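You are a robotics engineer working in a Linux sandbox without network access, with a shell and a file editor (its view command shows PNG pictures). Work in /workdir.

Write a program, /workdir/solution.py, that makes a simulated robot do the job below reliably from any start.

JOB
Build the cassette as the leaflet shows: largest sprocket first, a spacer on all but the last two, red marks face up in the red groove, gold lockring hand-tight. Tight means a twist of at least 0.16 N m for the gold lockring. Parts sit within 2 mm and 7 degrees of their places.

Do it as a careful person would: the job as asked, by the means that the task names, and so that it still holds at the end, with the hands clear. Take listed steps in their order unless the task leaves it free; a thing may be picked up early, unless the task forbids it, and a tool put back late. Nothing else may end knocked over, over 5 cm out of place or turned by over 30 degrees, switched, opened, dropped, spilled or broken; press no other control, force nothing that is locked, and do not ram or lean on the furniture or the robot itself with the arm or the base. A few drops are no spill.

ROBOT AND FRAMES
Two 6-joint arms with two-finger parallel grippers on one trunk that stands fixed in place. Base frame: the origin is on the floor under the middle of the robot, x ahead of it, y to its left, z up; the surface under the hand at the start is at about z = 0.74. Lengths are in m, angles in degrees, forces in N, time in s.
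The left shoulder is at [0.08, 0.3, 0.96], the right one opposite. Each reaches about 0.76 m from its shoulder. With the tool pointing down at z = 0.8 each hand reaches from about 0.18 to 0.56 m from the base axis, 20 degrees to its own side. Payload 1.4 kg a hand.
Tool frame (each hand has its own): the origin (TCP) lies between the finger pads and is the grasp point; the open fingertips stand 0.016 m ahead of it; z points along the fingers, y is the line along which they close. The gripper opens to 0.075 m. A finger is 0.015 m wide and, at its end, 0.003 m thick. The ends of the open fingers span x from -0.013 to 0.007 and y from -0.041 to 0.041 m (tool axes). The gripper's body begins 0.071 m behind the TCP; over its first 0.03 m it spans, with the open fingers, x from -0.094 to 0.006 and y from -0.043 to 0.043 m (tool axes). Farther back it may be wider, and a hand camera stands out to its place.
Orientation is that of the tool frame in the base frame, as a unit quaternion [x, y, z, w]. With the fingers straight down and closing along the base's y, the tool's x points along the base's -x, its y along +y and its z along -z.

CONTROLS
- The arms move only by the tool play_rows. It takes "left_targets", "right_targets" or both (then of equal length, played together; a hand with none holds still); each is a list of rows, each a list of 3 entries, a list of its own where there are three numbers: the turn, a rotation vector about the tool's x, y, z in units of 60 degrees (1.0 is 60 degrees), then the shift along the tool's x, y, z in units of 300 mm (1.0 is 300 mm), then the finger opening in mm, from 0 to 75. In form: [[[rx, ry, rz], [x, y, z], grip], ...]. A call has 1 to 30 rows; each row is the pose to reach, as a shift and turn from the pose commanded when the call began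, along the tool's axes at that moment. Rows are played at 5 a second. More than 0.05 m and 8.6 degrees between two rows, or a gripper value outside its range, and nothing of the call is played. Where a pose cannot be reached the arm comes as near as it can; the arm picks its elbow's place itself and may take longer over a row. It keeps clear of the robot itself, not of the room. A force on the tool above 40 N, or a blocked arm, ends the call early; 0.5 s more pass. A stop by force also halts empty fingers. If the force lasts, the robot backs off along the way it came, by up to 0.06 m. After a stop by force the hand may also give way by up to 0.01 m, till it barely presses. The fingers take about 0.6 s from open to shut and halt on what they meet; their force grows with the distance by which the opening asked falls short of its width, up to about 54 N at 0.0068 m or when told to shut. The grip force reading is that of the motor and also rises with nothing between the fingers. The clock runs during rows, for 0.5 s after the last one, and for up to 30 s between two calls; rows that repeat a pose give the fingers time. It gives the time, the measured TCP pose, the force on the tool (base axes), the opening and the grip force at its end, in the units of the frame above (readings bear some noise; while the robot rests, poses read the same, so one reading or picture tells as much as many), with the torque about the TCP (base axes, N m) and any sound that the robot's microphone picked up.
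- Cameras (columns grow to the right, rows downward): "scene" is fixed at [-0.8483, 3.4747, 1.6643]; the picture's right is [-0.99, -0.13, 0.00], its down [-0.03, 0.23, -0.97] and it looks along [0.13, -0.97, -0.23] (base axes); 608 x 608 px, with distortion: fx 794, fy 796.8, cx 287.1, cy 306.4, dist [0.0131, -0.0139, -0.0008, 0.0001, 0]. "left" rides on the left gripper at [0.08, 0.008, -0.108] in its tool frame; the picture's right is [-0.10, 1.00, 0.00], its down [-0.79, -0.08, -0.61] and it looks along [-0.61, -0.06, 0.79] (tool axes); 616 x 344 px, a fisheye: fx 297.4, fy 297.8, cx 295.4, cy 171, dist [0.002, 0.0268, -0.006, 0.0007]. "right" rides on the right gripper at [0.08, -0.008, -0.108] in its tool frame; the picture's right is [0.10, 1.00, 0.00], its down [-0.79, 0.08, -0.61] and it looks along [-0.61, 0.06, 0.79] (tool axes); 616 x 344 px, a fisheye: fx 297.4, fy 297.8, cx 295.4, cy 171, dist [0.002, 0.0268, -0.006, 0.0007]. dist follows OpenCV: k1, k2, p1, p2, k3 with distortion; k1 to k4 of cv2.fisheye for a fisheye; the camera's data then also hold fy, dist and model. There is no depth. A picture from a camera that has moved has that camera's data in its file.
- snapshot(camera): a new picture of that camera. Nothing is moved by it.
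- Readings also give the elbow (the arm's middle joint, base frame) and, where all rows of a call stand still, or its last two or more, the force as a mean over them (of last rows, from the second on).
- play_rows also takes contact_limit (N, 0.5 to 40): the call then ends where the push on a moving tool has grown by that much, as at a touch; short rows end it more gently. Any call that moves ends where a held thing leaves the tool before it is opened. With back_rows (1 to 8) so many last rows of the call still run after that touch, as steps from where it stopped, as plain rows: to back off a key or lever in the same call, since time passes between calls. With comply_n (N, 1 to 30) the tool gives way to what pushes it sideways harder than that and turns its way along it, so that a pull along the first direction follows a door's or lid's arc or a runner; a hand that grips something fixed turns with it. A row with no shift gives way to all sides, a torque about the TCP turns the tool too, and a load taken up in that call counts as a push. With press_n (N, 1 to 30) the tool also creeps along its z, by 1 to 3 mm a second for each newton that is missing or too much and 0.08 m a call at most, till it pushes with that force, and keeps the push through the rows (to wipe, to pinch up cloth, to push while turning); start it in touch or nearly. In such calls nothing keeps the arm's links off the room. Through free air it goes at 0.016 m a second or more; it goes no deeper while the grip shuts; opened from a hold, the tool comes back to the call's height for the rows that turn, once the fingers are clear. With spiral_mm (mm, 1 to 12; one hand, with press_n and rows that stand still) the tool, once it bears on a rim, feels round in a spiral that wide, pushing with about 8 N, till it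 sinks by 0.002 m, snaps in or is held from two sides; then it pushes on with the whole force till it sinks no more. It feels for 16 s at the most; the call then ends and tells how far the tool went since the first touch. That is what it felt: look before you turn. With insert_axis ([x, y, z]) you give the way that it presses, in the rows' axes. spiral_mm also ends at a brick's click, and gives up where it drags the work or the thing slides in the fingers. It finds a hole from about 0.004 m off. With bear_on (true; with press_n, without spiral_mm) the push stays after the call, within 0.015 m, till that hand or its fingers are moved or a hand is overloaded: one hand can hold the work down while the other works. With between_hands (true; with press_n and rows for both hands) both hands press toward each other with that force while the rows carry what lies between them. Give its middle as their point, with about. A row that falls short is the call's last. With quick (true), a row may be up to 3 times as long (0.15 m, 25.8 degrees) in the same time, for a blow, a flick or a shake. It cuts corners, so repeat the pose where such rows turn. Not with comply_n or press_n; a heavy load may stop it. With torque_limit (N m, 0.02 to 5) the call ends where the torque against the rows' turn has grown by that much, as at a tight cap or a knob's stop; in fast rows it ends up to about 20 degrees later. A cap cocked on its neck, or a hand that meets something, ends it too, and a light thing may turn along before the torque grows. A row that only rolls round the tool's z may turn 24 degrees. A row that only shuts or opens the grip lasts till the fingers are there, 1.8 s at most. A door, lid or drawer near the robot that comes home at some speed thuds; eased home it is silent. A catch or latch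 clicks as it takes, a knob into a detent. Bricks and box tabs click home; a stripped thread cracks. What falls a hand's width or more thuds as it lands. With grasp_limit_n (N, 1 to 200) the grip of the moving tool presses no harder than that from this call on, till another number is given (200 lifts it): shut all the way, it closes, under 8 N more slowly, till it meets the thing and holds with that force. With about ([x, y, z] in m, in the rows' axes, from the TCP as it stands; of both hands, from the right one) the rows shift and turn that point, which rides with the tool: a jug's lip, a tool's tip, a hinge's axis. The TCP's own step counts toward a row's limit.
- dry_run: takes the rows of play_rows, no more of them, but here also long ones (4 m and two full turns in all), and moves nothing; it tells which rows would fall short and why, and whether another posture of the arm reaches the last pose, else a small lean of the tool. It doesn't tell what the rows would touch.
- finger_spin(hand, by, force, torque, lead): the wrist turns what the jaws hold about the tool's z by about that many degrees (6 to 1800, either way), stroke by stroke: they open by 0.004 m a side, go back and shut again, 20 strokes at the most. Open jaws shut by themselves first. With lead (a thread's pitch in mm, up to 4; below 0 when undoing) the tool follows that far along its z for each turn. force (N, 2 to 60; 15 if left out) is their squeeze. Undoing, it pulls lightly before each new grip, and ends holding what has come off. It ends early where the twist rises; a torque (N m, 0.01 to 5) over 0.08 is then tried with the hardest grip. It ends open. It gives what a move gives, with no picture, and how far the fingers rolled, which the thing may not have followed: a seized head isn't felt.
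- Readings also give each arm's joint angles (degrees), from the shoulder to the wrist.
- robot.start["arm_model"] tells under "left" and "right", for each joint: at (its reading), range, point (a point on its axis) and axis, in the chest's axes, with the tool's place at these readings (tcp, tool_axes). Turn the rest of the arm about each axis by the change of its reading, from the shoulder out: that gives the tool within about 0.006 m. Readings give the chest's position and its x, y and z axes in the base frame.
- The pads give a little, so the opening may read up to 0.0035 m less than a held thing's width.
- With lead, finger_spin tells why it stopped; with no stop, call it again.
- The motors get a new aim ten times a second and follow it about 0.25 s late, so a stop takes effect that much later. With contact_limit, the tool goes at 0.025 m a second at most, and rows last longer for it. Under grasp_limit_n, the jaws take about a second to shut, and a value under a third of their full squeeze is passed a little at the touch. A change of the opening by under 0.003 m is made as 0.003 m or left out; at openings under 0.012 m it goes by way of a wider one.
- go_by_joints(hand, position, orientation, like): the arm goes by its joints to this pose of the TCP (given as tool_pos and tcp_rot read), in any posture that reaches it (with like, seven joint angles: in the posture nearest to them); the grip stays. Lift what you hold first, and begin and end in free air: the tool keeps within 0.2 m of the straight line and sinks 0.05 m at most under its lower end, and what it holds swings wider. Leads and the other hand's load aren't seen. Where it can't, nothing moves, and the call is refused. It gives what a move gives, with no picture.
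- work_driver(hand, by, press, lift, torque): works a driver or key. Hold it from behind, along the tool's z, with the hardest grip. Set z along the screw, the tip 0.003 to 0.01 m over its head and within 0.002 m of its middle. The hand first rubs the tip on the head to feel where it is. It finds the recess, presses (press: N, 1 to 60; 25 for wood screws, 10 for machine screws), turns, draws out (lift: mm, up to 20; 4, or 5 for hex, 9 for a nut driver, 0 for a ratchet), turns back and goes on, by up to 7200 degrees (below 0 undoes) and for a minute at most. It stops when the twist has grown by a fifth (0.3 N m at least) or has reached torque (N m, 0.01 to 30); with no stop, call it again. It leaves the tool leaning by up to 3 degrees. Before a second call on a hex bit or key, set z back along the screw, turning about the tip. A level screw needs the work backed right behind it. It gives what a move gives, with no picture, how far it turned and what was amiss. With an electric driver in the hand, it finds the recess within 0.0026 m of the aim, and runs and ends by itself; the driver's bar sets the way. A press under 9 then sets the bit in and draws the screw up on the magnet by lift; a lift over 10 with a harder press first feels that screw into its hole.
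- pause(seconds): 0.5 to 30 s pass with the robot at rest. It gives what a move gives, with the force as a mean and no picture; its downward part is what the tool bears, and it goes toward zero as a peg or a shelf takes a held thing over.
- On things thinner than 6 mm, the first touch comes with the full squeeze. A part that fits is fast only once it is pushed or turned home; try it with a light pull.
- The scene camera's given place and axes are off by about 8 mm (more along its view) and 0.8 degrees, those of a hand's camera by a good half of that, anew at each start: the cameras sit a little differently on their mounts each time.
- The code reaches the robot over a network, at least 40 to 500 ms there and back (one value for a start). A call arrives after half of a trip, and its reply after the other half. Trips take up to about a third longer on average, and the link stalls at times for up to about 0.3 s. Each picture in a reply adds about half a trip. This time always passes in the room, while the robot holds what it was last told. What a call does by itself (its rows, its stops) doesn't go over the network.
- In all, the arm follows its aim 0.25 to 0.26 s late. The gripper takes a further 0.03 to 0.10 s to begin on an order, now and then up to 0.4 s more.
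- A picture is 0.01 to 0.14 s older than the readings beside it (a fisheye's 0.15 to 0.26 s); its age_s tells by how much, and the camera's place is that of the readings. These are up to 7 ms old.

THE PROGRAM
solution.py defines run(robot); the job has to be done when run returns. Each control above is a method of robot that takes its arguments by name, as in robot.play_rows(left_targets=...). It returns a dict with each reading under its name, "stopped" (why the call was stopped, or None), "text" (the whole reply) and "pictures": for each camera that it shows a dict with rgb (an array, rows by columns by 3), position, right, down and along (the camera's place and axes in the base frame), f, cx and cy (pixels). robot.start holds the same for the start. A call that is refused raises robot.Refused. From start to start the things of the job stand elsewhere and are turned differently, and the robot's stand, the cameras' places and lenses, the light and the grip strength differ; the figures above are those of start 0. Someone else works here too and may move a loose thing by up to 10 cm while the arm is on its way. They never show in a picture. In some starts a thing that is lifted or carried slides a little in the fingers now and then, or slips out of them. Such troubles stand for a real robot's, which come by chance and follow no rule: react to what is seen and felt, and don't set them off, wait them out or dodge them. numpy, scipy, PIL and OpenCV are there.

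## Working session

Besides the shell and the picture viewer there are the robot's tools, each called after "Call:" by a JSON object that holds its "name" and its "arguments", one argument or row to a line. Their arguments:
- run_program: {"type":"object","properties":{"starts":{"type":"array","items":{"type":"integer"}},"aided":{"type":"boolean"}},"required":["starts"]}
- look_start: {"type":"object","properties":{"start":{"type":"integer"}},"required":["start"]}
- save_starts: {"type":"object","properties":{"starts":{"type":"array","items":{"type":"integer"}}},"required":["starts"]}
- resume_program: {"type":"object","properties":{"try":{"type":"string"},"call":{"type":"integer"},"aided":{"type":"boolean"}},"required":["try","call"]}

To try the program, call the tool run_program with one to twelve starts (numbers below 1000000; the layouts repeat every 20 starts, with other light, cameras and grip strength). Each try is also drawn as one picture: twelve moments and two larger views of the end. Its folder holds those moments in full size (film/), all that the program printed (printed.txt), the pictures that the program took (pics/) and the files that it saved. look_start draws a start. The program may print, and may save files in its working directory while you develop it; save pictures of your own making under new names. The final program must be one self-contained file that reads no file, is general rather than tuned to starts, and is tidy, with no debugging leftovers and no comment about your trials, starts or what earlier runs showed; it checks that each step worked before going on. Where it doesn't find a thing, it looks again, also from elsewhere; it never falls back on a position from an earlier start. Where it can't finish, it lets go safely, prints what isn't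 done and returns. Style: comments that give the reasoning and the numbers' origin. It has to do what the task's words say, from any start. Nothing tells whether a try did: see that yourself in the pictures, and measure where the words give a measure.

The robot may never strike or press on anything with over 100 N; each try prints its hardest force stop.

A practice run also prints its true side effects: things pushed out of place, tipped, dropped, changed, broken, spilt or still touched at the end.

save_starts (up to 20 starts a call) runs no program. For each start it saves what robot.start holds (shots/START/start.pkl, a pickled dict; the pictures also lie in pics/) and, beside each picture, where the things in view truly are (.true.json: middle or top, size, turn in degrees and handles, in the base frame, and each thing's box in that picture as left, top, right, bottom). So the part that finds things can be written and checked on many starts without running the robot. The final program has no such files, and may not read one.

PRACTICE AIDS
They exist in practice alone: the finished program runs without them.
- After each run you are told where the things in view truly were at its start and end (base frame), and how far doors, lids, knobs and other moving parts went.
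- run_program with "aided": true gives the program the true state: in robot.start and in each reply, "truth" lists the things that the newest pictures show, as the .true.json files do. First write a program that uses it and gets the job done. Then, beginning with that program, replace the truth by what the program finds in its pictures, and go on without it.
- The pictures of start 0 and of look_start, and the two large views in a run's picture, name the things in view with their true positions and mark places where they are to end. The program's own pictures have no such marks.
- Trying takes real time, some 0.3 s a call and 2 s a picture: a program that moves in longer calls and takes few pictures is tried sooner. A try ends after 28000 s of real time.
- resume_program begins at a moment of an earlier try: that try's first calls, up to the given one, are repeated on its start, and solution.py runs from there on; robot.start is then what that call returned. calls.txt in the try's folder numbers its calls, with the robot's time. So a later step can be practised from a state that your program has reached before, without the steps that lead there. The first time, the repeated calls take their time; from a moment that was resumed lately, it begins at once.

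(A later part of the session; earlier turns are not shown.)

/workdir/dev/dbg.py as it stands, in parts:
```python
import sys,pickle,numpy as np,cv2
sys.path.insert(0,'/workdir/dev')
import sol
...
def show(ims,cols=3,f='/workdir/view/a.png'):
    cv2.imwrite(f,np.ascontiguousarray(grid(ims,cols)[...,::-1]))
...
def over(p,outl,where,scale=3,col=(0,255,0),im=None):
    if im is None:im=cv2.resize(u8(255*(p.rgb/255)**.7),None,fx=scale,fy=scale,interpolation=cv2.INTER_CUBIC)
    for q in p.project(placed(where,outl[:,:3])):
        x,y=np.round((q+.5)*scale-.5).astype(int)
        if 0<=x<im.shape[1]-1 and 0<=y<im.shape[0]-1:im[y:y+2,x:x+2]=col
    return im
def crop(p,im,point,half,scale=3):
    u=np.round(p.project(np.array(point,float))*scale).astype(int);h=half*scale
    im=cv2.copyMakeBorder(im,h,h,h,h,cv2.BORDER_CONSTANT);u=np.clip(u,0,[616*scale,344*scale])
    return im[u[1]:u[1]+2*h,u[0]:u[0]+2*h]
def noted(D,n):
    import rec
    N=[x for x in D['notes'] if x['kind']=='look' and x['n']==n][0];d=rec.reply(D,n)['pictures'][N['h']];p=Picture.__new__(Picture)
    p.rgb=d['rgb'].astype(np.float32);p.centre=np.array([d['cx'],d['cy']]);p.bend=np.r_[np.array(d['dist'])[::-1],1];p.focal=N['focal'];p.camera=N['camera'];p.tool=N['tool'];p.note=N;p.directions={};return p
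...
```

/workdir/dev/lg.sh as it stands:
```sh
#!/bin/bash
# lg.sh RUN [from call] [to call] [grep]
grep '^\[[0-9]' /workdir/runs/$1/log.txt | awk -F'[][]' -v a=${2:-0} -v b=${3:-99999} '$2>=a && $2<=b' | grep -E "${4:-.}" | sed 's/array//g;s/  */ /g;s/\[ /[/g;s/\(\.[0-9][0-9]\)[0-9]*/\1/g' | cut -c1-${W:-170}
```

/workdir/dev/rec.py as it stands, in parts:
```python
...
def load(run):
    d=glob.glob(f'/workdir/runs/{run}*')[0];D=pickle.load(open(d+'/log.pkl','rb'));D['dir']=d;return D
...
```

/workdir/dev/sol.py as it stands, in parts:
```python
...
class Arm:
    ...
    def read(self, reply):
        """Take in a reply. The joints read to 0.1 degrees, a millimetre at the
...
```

Call:
{"name": "run_program", "arguments": {
  "starts": [91,92,93,94,95,96,97,98,99,100,101,102],
  "aided": true
}}

```text
start 91: the program ran to its end; ended at 1912 s after 768 calls; force stops 0; side effects: none; picture: runs/032_start91/film.png
truly, at the start (base frame, m): thirty-two-tooth sprocket middle [0.586, 0.215, 0.822], turned -90.0 degrees; cassette spacer middle [0.396, 0.092, 0.763], turned -90.0 degrees; twenty-eight-tooth sprocket middle [0.566, -0.275, 0.814], turned -90.0 degrees; cassette spacer middle [0.471, 0.092, 0.763], turned -90.0 degrees; twenty-four-tooth sprocket middle [0.516, 0.215, 0.806], turned -90.0 degrees; cassette spacer middle [0.546, 0.092, 0.763], turned -90.0 degrees; twenty-one-tooth sprocket middle [0.486, -0.275, 0.8], turned -90.0 degrees; cassette spacer middle [0.396, -0.152, 0.763], turned -90.0 degrees; eighteen-tooth sprocket middle [0.451, 0.214, 0.795], turned -90.0 degrees; cassette spacer middle [0.471, -0.152, 0.763], turned -90.0 degrees; sixteen-tooth sprocket middle [0.411, -0.277, 0.791], turned -90.0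 degrees; cassette spacer middle [0.546, -0.152, 0.763], turned -90.0 degrees; fourteen-tooth sprocket middle [0.391, 0.213, 0.787], turned -90.0 degrees; twelve-tooth sprocket middle [0.406, 0.012, 0.764], turned -90.0 degrees; gold lockring middle [0.406, -0.072, 0.764], turned -90.0 degrees; red t-shirt middle [0.508, -0.576, 0.77], its own corners (two of the hem, then the upper outer ends) [[0.601, -0.503, 0.743], [0.464, -0.539, 0.742], [0.468, -0.559, 0.754], [0.591, -0.587, 0.741]], the middle of its top edge [0.448, -0.611, 0.745], 19% lying open
truly, at the end (base frame, m): thirty-two-tooth sprocket middle [0.543, -0.03, 0.885], turned 90.0 degrees; twenty-eight-tooth sprocket middle [0.543, -0.03, 0.89], turned 90.0 degrees; twenty-four-tooth sprocket middle [0.543, -0.03, 0.894], turned 90.0 degrees; twenty-one-tooth sprocket middle [0.543, -0.03, 0.899], turned 90.0 degrees; eighteen-tooth sprocket middle [0.543, -0.03, 0.904], turned 90.0 degrees; sixteen-tooth sprocket middle [0.543, -0.03, 0.908], turned 90.0 degrees; cassette spacer middle [0.543, -0.031, 0.911], turned -69.0 degrees; fourteen-tooth sprocket middle [0.543, -0.031, 0.913], turned 90.0 degrees; twelve-tooth sprocket middle [0.543, -0.031, 0.916], turned 90.0 degrees; gold lockring middle [0.543, -0.031, 0.918], turned -168.0 degrees; red t-shirt middle [0.508, -0.576, 0.77], its own corners (two of the hem, then the upper outer ends) [[0.601, -0.503, 0.743], [0.464, -0.539, 0.742], [0.468, -0.559, 0.754], [0.591, -0.587, 0.741]], the middle of its top edge [0.448, -0.611, 0.745], 19% lying open; hub stand middle [0.543, -0.031, 0.835], turned -90.0 degrees; cassette parts board middle [0.488, -0.03, 0.758], turned -90.0 degrees
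Trying again: the spacer isn't seen on the stack.
Trying again: the spacer isn't seen on the stack.
Trying again: the spacer isn't seen on the stack.
Trying again: the right hand was stopped: stopped in row 4 (right hand): the held thing left the tool; the commanded pose is now the measured one.
The cassette is built and its lockring is tight.
calls 768 real 5241 cpu 42

start 92: the program ran to its end; ended at 1657 s after 609 calls; force stops 0; side effects: none; picture: runs/032_start92/film.png
truly, at the start (base frame, m): thirty-two-tooth sprocket middle [0.536, 0.215, 0.822], turned -90.0 degrees; cassette spacer middle [0.346, 0.092, 0.763], turned -90.0 degrees; twenty-eight-tooth sprocket middle [0.516, -0.275, 0.814], turned -90.0 degrees; cassette spacer middle [0.421, 0.092, 0.763], turned -90.0 degrees; twenty-four-tooth sprocket middle [0.466, 0.215, 0.806], turned -90.0 degrees; cassette spacer middle [0.496, 0.092, 0.763], turned -90.0 degrees; twenty-one-tooth sprocket middle [0.436, -0.275, 0.8], turned -90.0 degrees; cassette spacer middle [0.346, -0.152, 0.763], turned -90.0 degrees; eighteen-tooth sprocket middle [0.401, 0.214, 0.795], turned -90.0 degrees; cassette spacer middle [0.421, -0.152, 0.763], turned -90.0 degrees; sixteen-tooth sprocket middle [0.361, -0.277, 0.791], turned -90.0 degrees; cassette spacer middle [0.496, -0.152, 0.763], turned -90.0 degrees; fourteen-tooth sprocket middle [0.341, 0.213, 0.787], turned -90.0 degrees; twelve-tooth sprocket middle [0.356, 0.012, 0.764], turned -90.0 degrees; gold lockring middle [0.356, -0.072, 0.764], turned -90.0 degrees; hub stand middle [0.501, -0.03, 0.835], turned -90.0 degrees
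truly, at the end (base frame, m): thirty-two-tooth sprocket middle [0.501, -0.03, 0.885], turned 90.0 degrees; twenty-eight-tooth sprocket middle [0.501, -0.03, 0.89], turned 90.0 degrees; twenty-four-tooth sprocket middle [0.501, -0.03, 0.894], turned 90.0 degrees; twenty-one-tooth sprocket middle [0.502, -0.03, 0.899], turned 90.0 degrees; eighteen-tooth sprocket middle [0.501, -0.03, 0.904], turned 90.0 degrees; sixteen-tooth sprocket middle [0.501, -0.03, 0.908], turned 90.0 degrees; cassette spacer middle [0.501, -0.03, 0.911], turned -140.0 degrees; fourteen-tooth sprocket middle [0.501, -0.03, 0.913], turned 90.0 degrees; twelve-tooth sprocket middle [0.501, -0.03, 0.916], turned 90.0 degrees; gold lockring middle [0.502, -0.03, 0.918], turned 177.0 degrees; red t-shirt middle [0.458, -0.576, 0.77], its own corners (two of the hem, then the upper outer ends) [[0.551, -0.503, 0.743], [0.414, -0.539, 0.742], [0.418, -0.559, 0.754], [0.541, -0.587, 0.741]], the middle of its top edge [0.398, -0.611, 0.745], 19% lying open; hub stand middle [0.502, -0.03, 0.835], turned -90.0 degrees; cassette parts board middle [0.446, -0.03, 0.758], turned -90.0 degrees
Trying again: the spacer isn't seen on the stack.
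Trying again: the spacer isn't seen on the stack.
Trying again: the 12-tooth sprocket isn't seen in the fingers.
The cassette is built and its lockring is tight.
calls 609 real 4110 cpu 35

start 93: the program ran to its end; ended at 2134 s after 809 calls; force stops 0; side effects: none; picture: runs/032_start93/film.png
truly, at the start (base frame, m): thirty-two-tooth sprocket middle [0.536, 0.215, 0.822], turned -90.0 degrees; cassette spacer middle [0.346, 0.092, 0.763], turned -90.0 degrees; twenty-eight-tooth sprocket middle [0.516, -0.275, 0.814], turned -90.0 degrees; cassette spacer middle [0.421, 0.092, 0.763], turned -90.0 degrees; twenty-four-tooth sprocket middle [0.466, 0.215, 0.806], turned -90.0 degrees; cassette spacer middle [0.496, 0.092, 0.763], turned -90.0 degrees; twenty-one-tooth sprocket middle [0.436, -0.275, 0.8], turned -90.0 degrees; cassette spacer middle [0.346, -0.152, 0.763], turned -90.0 degrees; eighteen-tooth sprocket middle [0.401, 0.214, 0.795], turned -90.0 degrees; cassette spacer middle [0.421, -0.152, 0.763], turned -90.0 degrees; sixteen-tooth sprocket middle [0.361, -0.277, 0.791], turned -90.0 degrees; cassette spacer middle [0.496, -0.152, 0.763], turned -90.0 degrees; fourteen-tooth sprocket middle [0.341, 0.213, 0.787], turned -90.0 degrees; twelve-tooth sprocket middle [0.356, 0.012, 0.764], turned -90.0 degrees; gold lockring middle [0.356, -0.072, 0.764], turned -90.0 degrees; hub stand middle [0.501, -0.03, 0.835], turned -90.0 degrees
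truly, at the end (base frame, m): thirty-two-tooth sprocket middle [0.501, -0.03, 0.885], turned 90.0 degrees; twenty-eight-tooth sprocket middle [0.5, -0.03, 0.89], turned 90.0 degrees; twenty-four-tooth sprocket middle [0.501, -0.03, 0.894], turned 90.0 degrees; twenty-one-tooth sprocket middle [0.5, -0.03, 0.899], turned 90.0 degrees; eighteen-tooth sprocket middle [0.5, -0.03, 0.904], turned 90.0 degrees; sixteen-tooth sprocket middle [0.5, -0.03, 0.908], turned 90.0 degrees; cassette spacer middle [0.5, -0.03, 0.911], turned -135.0 degrees; fourteen-tooth sprocket middle [0.501, -0.03, 0.913], turned 90.0 degrees; twelve-tooth sprocket middle [0.501, -0.03, 0.916], turned 90.0 degrees; gold lockring middle [0.501, -0.03, 0.918], turned -175.0 degrees; red t-shirt middle [0.458, -0.576, 0.77], its own corners (two of the hem, then the upper outer ends) [[0.551, -0.503, 0.743], [0.414, -0.539, 0.742], [0.418, -0.559, 0.754], [0.541, -0.587, 0.741]], the middle of its top edge [0.398, -0.611, 0.745], 19% lying open; hub stand middle [0.501, -0.03, 0.835], turned -90.0 degrees; cassette parts board middle [0.446, -0.03, 0.758], turned -90.0 degrees
Trying again: the spacer isn't in the fingers.
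Trying again: the spacer isn't in the fingers.
Trying again: the spacer isn't in the fingers.
Trying again: the spacer isn't in the fingers.
Trying again: the spacer isn't in the fingers.
Trying again: the spacer isn't seen on the stack.
Trying again: the spacer isn't in the fingers.
Trying again: the spacer isn't in the fingers.
Trying again: the spacer isn't seen on the stack.
The cassette is built and its lockring is tight.
calls 809 real 4373 cpu 115

start 94: the program ran to its end; ended at 1724 s after 628 calls; force stops 0; side effects: none; picture: runs/032_start94/film.png
truly, at the start (base frame, m): thirty-two-tooth sprocket middle [0.536, 0.215, 0.822], turned -90.0 degrees; cassette spacer middle [0.346, 0.092, 0.763], turned -90.0 degrees; twenty-eight-tooth sprocket middle [0.516, -0.275, 0.814], turned -90.0 degrees; cassette spacer middle [0.421, 0.092, 0.763], turned -90.0 degrees; twenty-four-tooth sprocket middle [0.466, 0.215, 0.806], turned -90.0 degrees; cassette spacer middle [0.496, 0.092, 0.763], turned -90.0 degrees; twenty-one-tooth sprocket middle [0.436, -0.275, 0.8], turned -90.0 degrees; cassette spacer middle [0.346, -0.152, 0.763], turned -90.0 degrees; eighteen-tooth sprocket middle [0.401, 0.214, 0.795], turned -90.0 degrees; cassette spacer middle [0.421, -0.152, 0.763], turned -90.0 degrees; sixteen-tooth sprocket middle [0.361, -0.277, 0.791], turned -90.0 degrees; cassette spacer middle [0.496, -0.152, 0.763], turned -90.0 degrees; fourteen-tooth sprocket middle [0.341, 0.213, 0.787], turned -90.0 degrees; twelve-tooth sprocket middle [0.356, 0.012, 0.764], turned -90.0 degrees; gold lockring middle [0.356, -0.072, 0.764], turned -90.0 degrees; red t-shirt middle [0.458, -0.576, 0.77], its own corners (two of the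 hem, then the upper outer ends) [[0.551, -0.503, 0.743], [0.414, -0.539, 0.742], [0.418, -0.559, 0.754], [0.541, -0.587, 0.741]], the middle of its top edge [0.398, -0.611, 0.745], 19% lying open
truly, at the end (base frame, m): thirty-two-tooth sprocket middle [0.502, -0.03, 0.885], turned 90.0 degrees; twenty-eight-tooth sprocket middle [0.502, -0.029, 0.89], turned 90.0 degrees; twenty-four-tooth sprocket middle [0.502, -0.029, 0.894], turned 90.0 degrees; twenty-one-tooth sprocket middle [0.502, -0.03, 0.899], turned 90.0 degrees; eighteen-tooth sprocket middle [0.502, -0.029, 0.904], turned 91.0 degrees; sixteen-tooth sprocket middle [0.502, -0.03, 0.908], turned 90.0 degrees; fourteen-tooth sprocket middle [0.502, -0.029, 0.913], turned 90.0 degrees; twelve-tooth sprocket middle [0.502, -0.029, 0.916], turned 90.0 degrees; gold lockring middle [0.502, -0.029, 0.918], turned -166.0 degrees; red t-shirt middle [0.458, -0.576, 0.77], its own corners (two of the hem, then the upper outer ends) [[0.551, -0.503, 0.743], [0.414, -0.539, 0.742], [0.418, -0.559, 0.754], [0.541, -0.587, 0.741]], the middle of its top edge [0.398, -0.611, 0.745], 19% lying open; hub stand middle [0.502, -0.029, 0.835], turned -90.0 degrees; cassette parts board middle [0.447, -0.03, 0.758], turned -90.0 degrees
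Trying again: the spacer isn't seen on the stack.
Trying again: the left hand was stopped on its way: stopped in row 1 (right hand): the held thing left the tool; the commanded pose is now the measured one.
Trying again: the spacer isn't seen in the fingers.
Trying again: the 12-tooth sprocket isn't seen in the fingers.
Trying again: the lockring hasn't caught the thread.
The cassette is built and its lockring is tight.
calls 628 real 4619 cpu 47

start 95: the program ran to its end; ended at 1691 s after 638 calls; force stops 0; side effects: none; picture: runs/032_start95/film.png
truly, at the start (base frame, m): thirty-two-tooth sprocket middle [0.536, 0.215, 0.822], turned -90.0 degrees; cassette spacer middle [0.346, 0.092, 0.763], turned -90.0 degrees; twenty-eight-tooth sprocket middle [0.516, -0.275, 0.814], turned -90.0 degrees; cassette spacer middle [0.421, 0.092, 0.763], turned -90.0 degrees; twenty-four-tooth sprocket middle [0.466, 0.215, 0.806], turned -90.0 degrees; cassette spacer middle [0.496, 0.092, 0.763], turned -90.0 degrees; twenty-one-tooth sprocket middle [0.436, -0.275, 0.8], turned -90.0 degrees; cassette spacer middle [0.346, -0.152, 0.763], turned -90.0 degrees; eighteen-tooth sprocket middle [0.401, 0.214, 0.795], turned -90.0 degrees; cassette spacer middle [0.421, -0.152, 0.763], turned -90.0 degrees; sixteen-tooth sprocket middle [0.361, -0.277, 0.791], turned -90.0 degrees; cassette spacer middle [0.496, -0.152, 0.763], turned -90.0 degrees; fourteen-tooth sprocket middle [0.341, 0.213, 0.787], turned -90.0 degrees; twelve-tooth sprocket middle [0.356, 0.012, 0.764], turned -90.0 degrees; gold lockring middle [0.356, -0.072, 0.764], turned -90.0 degrees; red t-shirt middle [0.458, -0.576, 0.77], its own corners (two of the hem, then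 the upper outer ends) [[0.551, -0.503, 0.743], [0.414, -0.539, 0.742], [0.418, -0.559, 0.754], [0.541, -0.587, 0.741]], the middle of its top edge [0.398, -0.611, 0.745], 19% lying open
truly, at the end (base frame, m): thirty-two-tooth sprocket middle [0.501, -0.03, 0.885], turned 90.0 degrees; twenty-eight-tooth sprocket middle [0.501, -0.03, 0.89], turned 90.0 degrees; twenty-four-tooth sprocket middle [0.501, -0.03, 0.894], turned 90.0 degrees; twenty-one-tooth sprocket middle [0.501, -0.03, 0.899], turned 90.0 degrees; eighteen-tooth sprocket middle [0.501, -0.03, 0.904], turned 90.0 degrees; sixteen-tooth sprocket middle [0.501, -0.03, 0.908], turned 90.0 degrees; cassette spacer middle [0.501, -0.03, 0.911], turned -141.0 degrees; fourteen-tooth sprocket middle [0.501, -0.03, 0.913], turned 90.0 degrees; twelve-tooth sprocket middle [0.501, -0.03, 0.916], turned 90.0 degrees; gold lockring middle [0.501, -0.03, 0.918], turned -162.0 degrees; red t-shirt middle [0.458, -0.576, 0.77], its own corners (two of the hem, then the upper outer ends) [[0.551, -0.503, 0.743], [0.414, -0.539, 0.742], [0.418, -0.559, 0.754], [0.541, -0.587, 0.741]], the middle of its top edge [0.398, -0.611, 0.745], 19% lying open; hub stand middle [0.501, -0.03, 0.835], turned -90.0 degrees; cassette parts board middle [0.446, -0.03, 0.758], turned -90.0 degrees
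Trying again: the spacer isn't seen on the stack.
The cassette is built and its lockring is tight.
calls 638 real 4335 cpu 32

start 96: the program ran to its end; ended at 1723 s after 687 calls; force stops 0; side effects: none; picture: runs/032_start96/film.png
truly, at the start (base frame, m): thirty-two-tooth sprocket middle [0.536, 0.215, 0.822], turned -90.0 degrees; cassette spacer middle [0.346, 0.092, 0.763], turned -90.0 degrees; twenty-eight-tooth sprocket middle [0.516, -0.275, 0.814], turned -90.0 degrees; cassette spacer middle [0.421, 0.092, 0.763], turned -90.0 degrees; twenty-four-tooth sprocket middle [0.466, 0.215, 0.806], turned -90.0 degrees; cassette spacer middle [0.496, 0.092, 0.763], turned -90.0 degrees; twenty-one-tooth sprocket middle [0.436, -0.275, 0.8], turned -90.0 degrees; cassette spacer middle [0.346, -0.152, 0.763], turned -90.0 degrees; eighteen-tooth sprocket middle [0.401, 0.214, 0.795], turned -90.0 degrees; cassette spacer middle [0.421, -0.152, 0.763], turned -90.0 degrees; sixteen-tooth sprocket middle [0.361, -0.277, 0.791], turned -90.0 degrees; cassette spacer middle [0.496, -0.152, 0.763], turned -90.0 degrees; fourteen-tooth sprocket middle [0.341, 0.213, 0.787], turned -90.0 degrees; twelve-tooth sprocket middle [0.356, 0.012, 0.764], turned -90.0 degrees; gold lockring middle [0.356, -0.072, 0.764], turned -90.0 degrees; red t-shirt middle [0.458, -0.576, 0.77], its own corners (two of the hem, then the upper outer ends) [[0.551, -0.503, 0.743], [0.414, -0.539, 0.742], [0.418, -0.559, 0.754], [0.541, -0.587, 0.741]], the middle of its top edge [0.398, -0.611, 0.745], 19% lying open
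truly, at the end (base frame, m): thirty-two-tooth sprocket middle [0.502, -0.03, 0.885], turned 89.0 degrees; twenty-eight-tooth sprocket middle [0.502, -0.03, 0.89], turned 90.0 degrees; twenty-four-tooth sprocket middle [0.502, -0.03, 0.894], turned 90.0 degrees; twenty-one-tooth sprocket middle [0.502, -0.03, 0.899], turned 90.0 degrees; eighteen-tooth sprocket middle [0.502, -0.03, 0.904], turned 90.0 degrees; sixteen-tooth sprocket middle [0.502, -0.03, 0.908], turned 90.0 degrees; cassette spacer middle [0.502, -0.03, 0.911], turned -125.0 degrees; fourteen-tooth sprocket middle [0.502, -0.03, 0.913], turned 90.0 degrees; twelve-tooth sprocket middle [0.502, -0.03, 0.916], turned 90.0 degrees; gold lockring middle [0.502, -0.03, 0.918], turned -164.0 degrees; red t-shirt middle [0.458, -0.576, 0.77], its own corners (two of the hem, then the upper outer ends) [[0.551, -0.503, 0.743], [0.414, -0.539, 0.742], [0.418, -0.559, 0.754], [0.541, -0.587, 0.741]], the middle of its top edge [0.398, -0.611, 0.745], 19% lying open; hub stand middle [0.502, -0.03, 0.835], turned -90.0 degrees; cassette parts board middle [0.447, -0.03, 0.758], turned -90.0 degrees
Trying again: the spacer isn't seen on the stack.
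Trying again: the 12-tooth sprocket isn't seen in the fingers.
The cassette is built and its lockring is tight.
calls 687 real 4876 cpu 39

start 97: the program ran to its end; ended at 1765 s after 672 calls; force stops 0; side effects: none; picture: runs/032_start97/film.png
truly, at the start (base frame, m): thirty-two-tooth sprocket middle [0.536, 0.215, 0.822], turned -90.0 degrees; cassette spacer middle [0.346, 0.092, 0.763], turned -90.0 degrees; twenty-eight-tooth sprocket middle [0.516, -0.275, 0.814], turned -90.0 degrees; cassette spacer middle [0.421, 0.092, 0.763], turned -90.0 degrees; twenty-four-tooth sprocket middle [0.466, 0.215, 0.806], turned -90.0 degrees; cassette spacer middle [0.496, 0.092, 0.763], turned -90.0 degrees; twenty-one-tooth sprocket middle [0.436, -0.275, 0.8], turned -90.0 degrees; cassette spacer middle [0.346, -0.152, 0.763], turned -90.0 degrees; eighteen-tooth sprocket middle [0.401, 0.214, 0.795], turned -90.0 degrees; cassette spacer middle [0.421, -0.152, 0.763], turned -90.0 degrees; sixteen-tooth sprocket middle [0.361, -0.277, 0.791], turned -90.0 degrees; cassette spacer middle [0.496, -0.152, 0.763], turned -90.0 degrees; fourteen-tooth sprocket middle [0.341, 0.213, 0.787], turned -90.0 degrees; twelve-tooth sprocket middle [0.356, 0.012, 0.764], turned -90.0 degrees; gold lockring middle [0.356, -0.072, 0.764], turned -90.0 degrees; red t-shirt middle [0.458, -0.576, 0.77], its own corners (two of the hem, then the upper outer ends) [[0.551, -0.503, 0.743], [0.414, -0.539, 0.742], [0.418, -0.559, 0.754], [0.541, -0.587, 0.741]], the middle of its top edge [0.398, -0.611, 0.745], 19% lying open
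truly, at the end (base frame, m): thirty-two-tooth sprocket middle [0.501, -0.03, 0.885], turned 90.0 degrees; twenty-eight-tooth sprocket middle [0.501, -0.03, 0.89], turned 90.0 degrees; twenty-four-tooth sprocket middle [0.501, -0.03, 0.894], turned 90.0 degrees; twenty-one-tooth sprocket middle [0.501, -0.03, 0.899], turned 90.0 degrees; eighteen-tooth sprocket middle [0.501, -0.03, 0.904], turned 90.0 degrees; sixteen-tooth sprocket middle [0.501, -0.03, 0.908], turned 90.0 degrees; cassette spacer middle [0.501, -0.03, 0.911], turned -134.0 degrees; fourteen-tooth sprocket middle [0.501, -0.03, 0.913], turned 89.0 degrees; twelve-tooth sprocket middle [0.501, -0.03, 0.916], turned 90.0 degrees; gold lockring middle [0.501, -0.03, 0.918], turned -164.0 degrees; red t-shirt middle [0.458, -0.576, 0.77], its own corners (two of the hem, then the upper outer ends) [[0.551, -0.503, 0.743], [0.414, -0.539, 0.742], [0.418, -0.559, 0.754], [0.541, -0.587, 0.741]], the middle of its top edge [0.398, -0.611, 0.745], 19% lying open; hub stand middle [0.501, -0.03, 0.835], turned -90.0 degrees; cassette parts board middle [0.446, -0.03, 0.758], turned -90.0 degrees
Trying again: the spacer isn't seen on the stack.
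Trying again: the spacer isn't seen on the stack.
Trying again: the spacer sticks on its peg.
Trying again: the spacer sticks on its peg.
The cassette is built and its lockring is tight.
calls 672 real 4179 cpu 60

start 98: the program ran to its end; ended at 3371 s after 1163 calls; force stops 0; side effects: none; picture: runs/032_start98/film.png
truly, at the start (base frame, m): thirty-two-tooth sprocket middle [0.536, 0.215, 0.822], turned -90.0 degrees; cassette spacer middle [0.346, 0.092, 0.763], turned -90.0 degrees; twenty-eight-tooth sprocket middle [0.516, -0.275, 0.814], turned -90.0 degrees; cassette spacer middle [0.421, 0.092, 0.763], turned -90.0 degrees; twenty-four-tooth sprocket middle [0.466, 0.215, 0.806], turned -90.0 degrees; cassette spacer middle [0.496, 0.092, 0.763], turned -90.0 degrees; twenty-one-tooth sprocket middle [0.436, -0.275, 0.8], turned -90.0 degrees; cassette spacer middle [0.346, -0.152, 0.763], turned -90.0 degrees; eighteen-tooth sprocket middle [0.401, 0.214, 0.795], turned -90.0 degrees; cassette spacer middle [0.421, -0.152, 0.763], turned -90.0 degrees; sixteen-tooth sprocket middle [0.361, -0.277, 0.791], turned -90.0 degrees; cassette spacer middle [0.496, -0.152, 0.763], turned -90.0 degrees; fourteen-tooth sprocket middle [0.341, 0.213, 0.787], turned -90.0 degrees; twelve-tooth sprocket middle [0.356, 0.012, 0.764], turned -90.0 degrees; gold lockring middle [0.356, -0.072, 0.764], turned -90.0 degrees; red t-shirt middle [0.458, -0.576, 0.77], its own corners (two of the hem, then the upper outer ends) [[0.551, -0.503, 0.743], [0.414, -0.539, 0.742], [0.418, -0.559, 0.754], [0.541, -0.587, 0.741]], the middle of its top edge [0.398, -0.611, 0.745], 19% lying open
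truly, at the end (base frame, m): thirty-two-tooth sprocket middle [0.501, -0.03, 0.885], turned 90.0 degrees; twenty-eight-tooth sprocket middle [0.501, -0.03, 0.89], turned 90.0 degrees; twenty-four-tooth sprocket middle [0.501, -0.03, 0.894], turned 90.0 degrees; cassette spacer middle [0.496, 0.092, 0.763], turned -90.0 degrees; twenty-one-tooth sprocket middle [0.501, -0.03, 0.899], turned 90.0 degrees; eighteen-tooth sprocket middle [0.501, -0.03, 0.904], turned 90.0 degrees; sixteen-tooth sprocket middle [0.361, -0.277, 0.791], turned -90.0 degrees; cassette spacer middle [0.496, -0.152, 0.763], turned -90.0 degrees; fourteen-tooth sprocket middle [0.341, 0.213, 0.787], turned -90.0 degrees; twelve-tooth sprocket middle [0.358, 0.011, 0.764], turned 94.0 degrees; gold lockring middle [0.356, -0.072, 0.764], turned -90.0 degrees; red t-shirt middle [0.458, -0.576, 0.77], its own corners (two of the hem, then the upper outer ends) [[0.551, -0.503, 0.743], [0.414, -0.539, 0.742], [0.418, -0.559, 0.754], [0.541, -0.587, 0.741]], the middle of its top edge [0.398, -0.611, 0.745], 19% lying open; hub stand middle [0.501, -0.03, 0.835], turned -90.0 degrees; cassette parts board middle [0.446, -0.03, 0.758], turned -90.0 degrees
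Trying again: the 28-tooth sprocket isn't seen on the stack.
Trying again: the 28-tooth sprocket lies otherwise than it seemed.
Trying again: the 28-tooth sprocket isn't in its rack.
Trying again: the 28-tooth sprocket isn't in its rack.
Trying again: the 28-tooth sprocket isn't in its rack.
Trying again: the 28-tooth sprocket isn't in its rack.
Trying again: the 28-tooth sprocket isn't in its rack.
Trying again: the 28-tooth sprocket isn't in its rack.
Trying again: the 28-tooth sprocket isn't in its rack.
Trying again: the 28-tooth sprocket isn't in its rack.
Trying again: the spacer isn't seen on the stack.
Trying again: the right hand was stopped: stopped in row 6 (right hand): the held thing left the tool; the commanded pose is now the measured one.
Trying again: the spacer isn't where it was thought to be.
Trying again: the right hand was stopped: stopped in row 6 (right hand): the held thing left the tool; the commanded pose is now the measured one.
Trying again: the right hand was stopped: stopped in row 7 (right hand): the held thing left the tool; the commanded pose is now the measured one.
Trying again: the right hand was stopped: stopped in row 7 (right hand): the held thing left the tool; the commanded pose is now the measured one.
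Trying again: the right hand was stopped: stopped in row 13 (right hand): the held thing left the tool; the commanded pose is now the measured one.
Trying again: the right hand was stopped: stopped in row 17 (right hand): the held thing left the tool; the commanded pose is now the measured one.
Trying again: the spacer doesn't come up with the fingers.
Trying again: the left hand came down on something.
Trying again: the left hand came down on something.
Trying again: the left hand came down on something.
Trying again: the left hand came down on something.
Trying again: the left hand came down on something.
Trying again: the left hand came down on something.
Trying again: the left hand came down on something.
Trying again: the left hand came down on something.
Trying again: the left hand came down on something.
Trying again: the left hand came down on something.
Trying again: the left hand came down on something.
Trying again: the left hand came down on something.
Trying again: the left hand came down on something.
Stopped: the spacer couldn't be put on. Not done: its spacer, the 16-tooth sprocket, its spacer, the 14-tooth sprocket, the smallest sprocket, the lockring.
calls 1163 real 4243 cpu 551

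start 99: the program ran to its end; ended at 2045 s after 773 calls; force stops 0; side effects: none; picture: runs/032_start99/film.png
truly, at the start (base frame, m): thirty-two-tooth sprocket middle [0.536, 0.215, 0.822], turned -90.0 degrees; cassette spacer middle [0.346, 0.092, 0.763], turned -90.0 degrees; twenty-eight-tooth sprocket middle [0.516, -0.275, 0.814], turned -90.0 degrees; cassette spacer middle [0.421, 0.092, 0.763], turned -90.0 degrees; twenty-four-tooth sprocket middle [0.466, 0.215, 0.806], turned -90.0 degrees; cassette spacer middle [0.496, 0.092, 0.763], turned -90.0 degrees; twenty-one-tooth sprocket middle [0.436, -0.275, 0.8], turned -90.0 degrees; cassette spacer middle [0.346, -0.152, 0.763], turned -90.0 degrees; eighteen-tooth sprocket middle [0.401, 0.214, 0.795], turned -90.0 degrees; cassette spacer middle [0.421, -0.152, 0.763], turned -90.0 degrees; sixteen-tooth sprocket middle [0.361, -0.277, 0.791], turned -90.0 degrees; cassette spacer middle [0.496, -0.152, 0.763], turned -90.0 degrees; fourteen-tooth sprocket middle [0.341, 0.213, 0.787], turned -90.0 degrees; twelve-tooth sprocket middle [0.356, 0.012, 0.764], turned -90.0 degrees; gold lockring middle [0.356, -0.072, 0.764], turned -90.0 degrees; red t-shirt middle [0.458, -0.576, 0.77], its own corners (two of the hem, then the upper outer ends) [[0.551, -0.503, 0.743], [0.414, -0.539, 0.742], [0.418, -0.559, 0.754], [0.541, -0.587, 0.741]], the middle of its top edge [0.398, -0.611, 0.745], 19% lying open
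truly, at the end (base frame, m): thirty-two-tooth sprocket middle [0.502, -0.03, 0.885], turned 90.0 degrees; twenty-eight-tooth sprocket middle [0.502, -0.03, 0.89], turned 90.0 degrees; twenty-four-tooth sprocket middle [0.502, -0.03, 0.894], turned 90.0 degrees; twenty-one-tooth sprocket middle [0.502, -0.03, 0.899], turned 90.0 degrees; eighteen-tooth sprocket middle [0.502, -0.03, 0.901], turned 90.0 degrees; cassette spacer middle [0.573, -0.065, 0.762], turned -44.0 degrees; sixteen-tooth sprocket middle [0.502, -0.03, 0.905], turned 90.0 degrees; cassette spacer middle [0.502, -0.03, 0.908], turned -132.0 degrees; fourteen-tooth sprocket middle [0.502, -0.03, 0.91], turned 90.0 degrees; twelve-tooth sprocket middle [0.502, -0.03, 0.913], turned 90.0 degrees; gold lockring middle [0.501, -0.03, 0.918], turned -167.0 degrees; red t-shirt middle [0.458, -0.576, 0.77], its own corners (two of the hem, then the upper outer ends) [[0.551, -0.503, 0.743], [0.414, -0.539, 0.742], [0.418, -0.559, 0.754], [0.541, -0.587, 0.741]], the middle of its top edge [0.398, -0.611, 0.745], 19% lying open; hub stand middle [0.501, -0.03, 0.835], turned -90.0 degrees; cassette parts board middle [0.446, -0.03, 0.758], turned -90.0 degrees
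Trying again: the spacer doesn't go onto the hub.
Trying again: the spacer isn't seen on the stack.
Trying again: the spacer doesn't come up with the fingers.
Trying again: the 18-tooth sprocket doesn't go onto the hub.
Trying again: the 18-tooth sprocket doesn't go onto the hub.
The cassette is built and its lockring is tight.
calls 773 real 5339 cpu 43

start 100: the program did not end by itself; ended at 2566 s after 937 calls; force stops 0; side effects: cassette board is still touched; picture: runs/032_start100/film.png
truly, at the start (base frame, m): thirty-two-tooth sprocket middle [0.636, 0.265, 0.822], turned -90.0 degrees; cassette spacer middle [0.446, 0.142, 0.763], turned -90.0 degrees; twenty-eight-tooth sprocket middle [0.616, -0.225, 0.814], turned -90.0 degrees; cassette spacer middle [0.521, 0.142, 0.763], turned -90.0 degrees; twenty-four-tooth sprocket middle [0.566, 0.265, 0.806], turned -90.0 degrees; cassette spacer middle [0.596, 0.142, 0.763], turned -90.0 degrees; twenty-one-tooth sprocket middle [0.536, -0.225, 0.8], turned -90.0 degrees; cassette spacer middle [0.446, -0.102, 0.763], turned -90.0 degrees; eighteen-tooth sprocket middle [0.501, 0.264, 0.795], turned -90.0 degrees; cassette spacer middle [0.521, -0.102, 0.763], turned -90.0 degrees; sixteen-tooth sprocket middle [0.461, -0.227, 0.791], turned -90.0 degrees; cassette spacer middle [0.596, -0.102, 0.763], turned -90.0 degrees; fourteen-tooth sprocket middle [0.441, 0.263, 0.787], turned -90.0 degrees; twelve-tooth sprocket middle [0.456, 0.062, 0.764], turned -90.0 degrees; gold lockring middle [0.456, -0.022, 0.764], turned -90.0 degrees; red t-shirt middle [0.558, -0.526, 0.77], its own corners (two of the hem, then the upper outer ends) [[0.651, -0.453, 0.743], [0.514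, -0.489, 0.742], [0.518, -0.509, 0.754], [0.641, -0.537, 0.741]], the middle of its top edge [0.498, -0.561, 0.745], 19% lying open
truly, at the end (base frame, m): thirty-two-tooth sprocket middle [0.565, 0.017, 0.885], turned 88.0 degrees; twenty-eight-tooth sprocket middle [0.565, 0.017, 0.89], turned 88.0 degrees; twenty-four-tooth sprocket middle [0.565, 0.017, 0.894], turned 88.0 degrees; twenty-one-tooth sprocket middle [0.565, 0.017, 0.899], turned 88.0 degrees; eighteen-tooth sprocket middle [0.565, 0.017, 0.904], turned 88.0 degrees; sixteen-tooth sprocket middle [0.565, 0.017, 0.908], turned 88.0 degrees; fourteen-tooth sprocket middle [0.565, 0.017, 0.913], turned 88.0 degrees; twelve-tooth sprocket middle [0.565, 0.017, 0.916], turned 88.0 degrees; gold lockring middle [0.565, 0.017, 0.918], turned -51.0 degrees; cassette parts board middle [0.51, 0.018, 0.758], turned -91.0 degrees; hub stand middle [0.565, 0.017, 0.835], turned -92.0 degrees; red t-shirt middle [0.558, -0.526, 0.77], its own corners (two of the hem, then the upper outer ends) [[0.651, -0.453, 0.743], [0.514, -0.489, 0.742], [0.518, -0.509, 0.754], [0.641, -0.537, 0.741]], the middle of its top edge [0.498, -0.561, 0.745], 19% lying open
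Trying again: the spacer sticks on its peg.
Trying again: the spacer sticks on its peg.
Trying again: the spacer sticks on its peg.
Trying again: the spacer sticks on its peg.
Trying again: the lockring doesn't go onto the hub.
Trying again: the right hand can't reach [511.  28. 934.].
Trying again: the right hand can't reach [510.  28. 933.].
Trying again: the lockring doesn't go onto the hub.
The cassette is built and its lockring is tight.
WATCHDOG

start 101: the program ran to its end; ended at 1719 s after 671 calls; force stops 0; side effects: none; picture: runs/032_start101/film.png
truly, at the start (base frame, m): thirty-two-tooth sprocket middle [0.536, 0.265, 0.822], turned -90.0 degrees; cassette spacer middle [0.346, 0.142, 0.763], turned -90.0 degrees; twenty-eight-tooth sprocket middle [0.516, -0.225, 0.814], turned -90.0 degrees; cassette spacer middle [0.421, 0.142, 0.763], turned -90.0 degrees; twenty-four-tooth sprocket middle [0.466, 0.265, 0.806], turned -90.0 degrees; cassette spacer middle [0.496, 0.142, 0.763], turned -90.0 degrees; twenty-one-tooth sprocket middle [0.436, -0.225, 0.8], turned -90.0 degrees; cassette spacer middle [0.346, -0.102, 0.763], turned -90.0 degrees; eighteen-tooth sprocket middle [0.401, 0.264, 0.795], turned -90.0 degrees; cassette spacer middle [0.421, -0.102, 0.763], turned -90.0 degrees; sixteen-tooth sprocket middle [0.361, -0.227, 0.791], turned -90.0 degrees; cassette spacer middle [0.496, -0.102, 0.763], turned -90.0 degrees; fourteen-tooth sprocket middle [0.341, 0.263, 0.787], turned -90.0 degrees; twelve-tooth sprocket middle [0.356, 0.062, 0.764], turned -90.0 degrees; gold lockring middle [0.356, -0.022, 0.764], turned -90.0 degrees; red t-shirt middle [0.458, -0.526, 0.77], its own corners (two of the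 hem, then the upper outer ends) [[0.551, -0.453, 0.743], [0.414, -0.489, 0.742], [0.418, -0.509, 0.754], [0.541, -0.537, 0.741]], the middle of its top edge [0.398, -0.561, 0.745], 19% lying open
truly, at the end (base frame, m): thirty-two-tooth sprocket middle [0.502, 0.02, 0.885], turned 90.0 degrees; twenty-eight-tooth sprocket middle [0.501, 0.02, 0.89], turned 90.0 degrees; twenty-four-tooth sprocket middle [0.502, 0.02, 0.894], turned 90.0 degrees; twenty-one-tooth sprocket middle [0.502, 0.02, 0.899], turned 90.0 degrees; cassette spacer middle [0.501, 0.02, 0.892], turned -82.0 degrees; eighteen-tooth sprocket middle [0.501, 0.02, 0.904], turned 90.0 degrees; sixteen-tooth sprocket middle [0.502, 0.02, 0.908], turned 90.0 degrees; cassette spacer middle [0.501, 0.02, 0.911], turned -128.0 degrees; fourteen-tooth sprocket middle [0.501, 0.02, 0.913], turned 90.0 degrees; twelve-tooth sprocket middle [0.501, 0.02, 0.916], turned 90.0 degrees; gold lockring middle [0.501, 0.02, 0.918], turned 176.0 degrees; red t-shirt middle [0.458, -0.526, 0.77], its own corners (two of the hem, then the upper outer ends) [[0.551, -0.453, 0.743], [0.414, -0.489, 0.742], [0.418, -0.509, 0.754], [0.541, -0.537, 0.741]], the middle of its top edge [0.398, -0.561, 0.745], 19% lying open; hub stand middle [0.501, 0.02, 0.835], turned -90.0 degrees; cassette parts board middle [0.446, 0.02, 0.758], turned -90.0 degrees
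Trying again: the spacer isn't seen on the stack.
The cassette is built and its lockring is tight.
calls 671 real 4849 cpu 36

start 102: the program ran to its end; ended at 2246 s after 796 calls; force stops 0; side effects: none; picture: runs/032_start102/film.png
truly, at the start (base frame, m): thirty-two-tooth sprocket middle [0.586, 0.215, 0.822], turned -90.0 degrees; cassette spacer middle [0.396, 0.092, 0.763], turned -90.0 degrees; twenty-eight-tooth sprocket middle [0.566, -0.275, 0.814], turned -90.0 degrees; cassette spacer middle [0.471, 0.092, 0.763], turned -90.0 degrees; twenty-four-tooth sprocket middle [0.516, 0.215, 0.806], turned -90.0 degrees; cassette spacer middle [0.546, 0.092, 0.763], turned -90.0 degrees; twenty-one-tooth sprocket middle [0.486, -0.275, 0.8], turned -90.0 degrees; cassette spacer middle [0.396, -0.152, 0.763], turned -90.0 degrees; eighteen-tooth sprocket middle [0.451, 0.214, 0.795], turned -90.0 degrees; cassette spacer middle [0.471, -0.152, 0.763], turned -90.0 degrees; sixteen-tooth sprocket middle [0.411, -0.277, 0.791], turned -90.0 degrees; cassette spacer middle [0.546, -0.152, 0.763], turned -90.0 degrees; fourteen-tooth sprocket middle [0.391, 0.213, 0.787], turned -90.0 degrees; twelve-tooth sprocket middle [0.406, 0.012, 0.764], turned -90.0 degrees; gold lockring middle [0.406, -0.072, 0.764], turned -90.0 degrees; red t-shirt middle [0.508, -0.576, 0.77], its own corners (two of the hem, then the upper outer ends) [[0.601, -0.503, 0.743], [0.464, -0.539, 0.742], [0.468, -0.559, 0.754], [0.591, -0.587, 0.741]], the middle of its top edge [0.448, -0.611, 0.745], 19% lying open
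truly, at the end (base frame, m): thirty-two-tooth sprocket middle [0.542, -0.029, 0.885], turned 91.0 degrees; twenty-eight-tooth sprocket middle [0.542, -0.029, 0.89], turned 90.0 degrees; twenty-four-tooth sprocket middle [0.542, -0.029, 0.894], turned 91.0 degrees; twenty-one-tooth sprocket middle [0.542, -0.029, 0.899], turned 91.0 degrees; cassette spacer middle [0.542, -0.029, 0.892], turned -88.0 degrees; eighteen-tooth sprocket middle [0.542, -0.029, 0.904], turned 91.0 degrees; sixteen-tooth sprocket middle [0.542, -0.029, 0.908], turned 91.0 degrees; cassette spacer middle [0.542, -0.029, 0.911], turned -138.0 degrees; fourteen-tooth sprocket middle [0.542, -0.029, 0.913], turned 92.0 degrees; twelve-tooth sprocket middle [0.542, -0.029, 0.916], turned 92.0 degrees; gold lockring middle [0.542, -0.029, 0.918], turned -165.0 degrees; red t-shirt middle [0.508, -0.576, 0.77], its own corners (two of the hem, then the upper outer ends) [[0.601, -0.503, 0.743], [0.464, -0.539, 0.742], [0.468, -0.559, 0.754], [0.591, -0.587, 0.741]], the middle of its top edge [0.448, -0.611, 0.745], 19% lying open; hub stand middle [0.542, -0.029, 0.835], turned -89.0 degrees; cassette parts board middle [0.487, -0.03, 0.758], turned -89.0 degrees
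Trying again: the spacer sticks on its peg.
Trying again: the spacer sticks on its peg.
Trying again: the 12-tooth sprocket isn't seen in the fingers.
Trying again: the lockring's flange isn't in the fingers.
The cassette is built and its lockring is tight.
calls 796 real 6293 cpu 66
```

```bash
cd /workdir
for s in 91 92 94 95 96 97 101; do echo "== $s"; W=150 dev/lg.sh 032_start$s 0 9999 "SEATED spacer|down |TROUBLE|heading" | grep -B3 -A2 "isn't seen on the stack" | grep -v heading | head -14; done
```

```text
== 91
[159] down -24.1 aim -32.2 -32.2 [-0.8 1.6 3.9] [-0.03 0.04 0.01]
[163] SEATED spacer 0.88 [('cassette spa', [0.0, 0.0, -32.0], -97.0, 0)]
[163] TROUBLE the spacer isn't seen on the stack None
[166] SEATED spacer 0.3 [('cassette spa', [0.0, 0.0, -32.0], -97.0, 0)]
[185] down -22.7 aim -29.2 -29.20 [-1. -0.3 0. ] [-0.02 0.04 -0.02]
--
[254] down -15.2 aim -22.6 -22.6 [1. -0.7 0.7] [0. -0.02 0.04]
[258] SEATED spacer 0.86 [('cassette spa', [0.0, 0.0, -22.0], -98.0, 0)]
[258] TROUBLE the spacer isn't seen on the stack None
[261] SEATED spacer 0.3 [('cassette spa', [0.0, 0.0, -22.0], -98.0, 0)]
[280] down -16.2 aim -19.6 -19.6 [-1. -1. 1.5] [0.01 0.03 -0.04]
--
[419] down -7.9 aim -8.2 -8.2 [0. -0.1 0. ] [0.03 -0.03 -0.02]
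[423] SEATED spacer 0.93 [('cassette spa', [-1.0, -6.0, -2.0], -126.0, 18)]
== 92
[116] down -28.3 aim -32.2 -32.2 [1.1 -0.6 0.8] [0.02 0. 0. ]
[120] SEATED spacer 0.89 [('cassette spa', [0.0, 0.0, -32.0], -94.0, 0)]
[120] TROUBLE the spacer isn't seen on the stack None
[123] SEATED spacer 0.33 [('cassette spa', [0.0, 0.0, -32.0], -94.0, 0)]
[145] down -20.4 aim -29.2 -29.20 [-1. -0.3 0.6] [0.02 -0.05 -0.07]
--
[260] down -19.3 aim -17.8 -17.8 [-0.8 0.6 0.7] [0.01 0.02 0. ]
[264] SEATED spacer 0.87 [('cassette spa', [0.0, 0.0, -18.0], -80.0, 0)]
[264] TROUBLE the spacer isn't seen on the stack None
[267] SEATED spacer 0.28 [('cassette spa', [0.0, 0.0, -18.0], -80.0, 0)]
[287] down -13.5 aim -14.8 -14.8 [-1.7 2.1 0. ] [-0.02 0.01 -0.04]
== 94
[299] down -10.1 aim -13.0 -13.0 [-1.5 0.6 0.2] [-0.02 -0.02 -0.03]
[303] SEATED spacer 0.74 [('cassette spa', [0.0, 0.0, -13.0], -52.0, 0)]
[303] TROUBLE the spacer isn't seen on the stack None
[306] SEATED spacer 0.28 [('cassette spa', [0.0, 0.0, -13.0], -52.0, 0)]
[325] down -8.2 aim -10.0 -10.0 [1.4 0.6 0.1] [0.05 0.01 -0.22]
== 95
[213] down -19.9 aim -22.6 -22.6 [-0.4 0.4 0.8] [0.01 0.03 0.03]
[217] SEATED spacer 0.82 [('cassette spa', [0.0, 0.0, -22.0], -98.0, 0)]
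[217] TROUBLE the spacer isn't seen on the stack None
[220] SEATED spacer 0.29 [('cassette spa', [0.0, 0.0, -22.0], -98.0, 0)]
[240] down -15.1 aim -19.6 -19.6 [-0.2 -0.6 1.1] [0.01 0.01 -0.1 ]
== 96
[256] down -15.6 aim -17.8 -17.8 [-1.1 0.8 0. ] [0.03 0.01 0. ]
[260] SEATED spacer 0.77 [('cassette spa', [0.0, 0.0, -18.0], -83.0, 0)]
[260] TROUBLE the spacer isn't seen on the stack None
[263] SEATED spacer 0.28 [('cassette spa', [0.0, 0.0, -18.0], -83.0, 0)]
[283] down -14.1 aim -14.8 -14.8 [-0.2 0.6 -0.7] [0. 0. -0.04]
== 97
[118] down -27.3 aim -32.2 -32.2 [-0.3 -0.4 1.5] [0.03 0.01 -0.01]
[122] SEATED spacer 0.76 [('cassette spa', [0.0, 0.0, -32.0], -98.0, 0)]
[122] TROUBLE the spacer isn't seen on the stack None
[125] SEATED spacer 0.28 [('cassette spa', [0.0, 0.0, -32.0], -98.0, 0)]
[145] down -20.6 aim -29.2 -29.20 [-1.8 -1.4 -0.2] [0.05 0. -0.01]
--
[265] down -11.6 aim -17.8 -17.8 [-0.1 0.5 -0.1] [0.06 -0.01 0. ]
[269] SEATED spacer 0.87 [('cassette spa', [0.0, 0.0, -18.0], -83.0, 0)]
[269] TROUBLE the spacer isn't seen on the stack None
[272] SEATED spacer 0.21 [('cassette spa', [0.0, 0.0, -18.0], -83.0, 0)]
[292] down -13.2 aim -14.8 -14.8 [-0.1 1. 0.4] [0.02 0.01 -0.06]
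== 101
[210] down -20.7 aim -22.6 -22.6 [-0.1 -0.3 0.8] [0.02 0.05 -0.02]
[214] SEATED spacer 0.81 [('cassette spa', [0.0, 0.0, -22.0], -98.0, 0)]
[214] TROUBLE the spacer isn't seen on the stack None
[217] SEATED spacer 0.32 [('cassette spa', [0.0, 0.0, -22.0], -98.0, 0)]
[242] down -15.1 aim -19.6 -19.6 [-1.8 -1.7 1.5] [0.02 0.01 -0.06]
```

```bash
cd /workdir; cat > /tmp/v.py <<'E'
import sys,re;sys.path.insert(0,'/workdir/dev')
from dbg import *;import rec
ims=[]
for run,n in (('91',163),('92',120),('92',264),('94',303),('95',217),('97',269)):
    D=rec.load('032_start'+run);p=noted(D,n)
    L=open(D['dir']+'/log.txt').read().split('\n')
    w=[l for l in L if ' watch ' in l and int(l[1:l.index(']')])<n][-1];h=[l for l in L if ' see_hub ' in l and int(l[1:l.index(']')])<n][-1];print(run,w[-12:],h)
    F=[x for x in D['notes'] if x['kind']=='fit' and x['n']<n][-1]
    im=over(p,np.zeros((0,10)),np.eye(4),3);ims.append(crop(p,im,F['where'][:3,3],66,3))
show(ims,3)
E
timeout 100 python /tmp/v.py
```

```text
91 9.34] 20 149 [152] see_hub [ 1.18  1.02 -0.69 -0.27 -0.24 -0.03] 0.65 0.84 -2.0
92 2.8 ] 22 150 [109] see_hub [-1.    0.16  0.32  0.12 -0.05  0.24] 0.6 0.97 -2.3
92 2.27] 12 183 [253] see_hub [ 0.7   1.03  0.69  0.23 -0.61  0.14] 0.68 0.97 -1.1
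94 7.94] 21 156 [292] see_hub [-1.03 -0.41 -0.75 -0.13 -0.49  0.3 ] 0.74 1.0 -0.8
95 5.98] 20 141 [206] see_hub [-1.07 -0.74 -0.78  0.33  0.16  0.1 ] 0.54 1.0 -2.7
97 0.24] 15 171 [258] see_hub [-0.63 -0.04  0.12 -0.67  0.44  0.13] 0.65 0.94 -1.5
```

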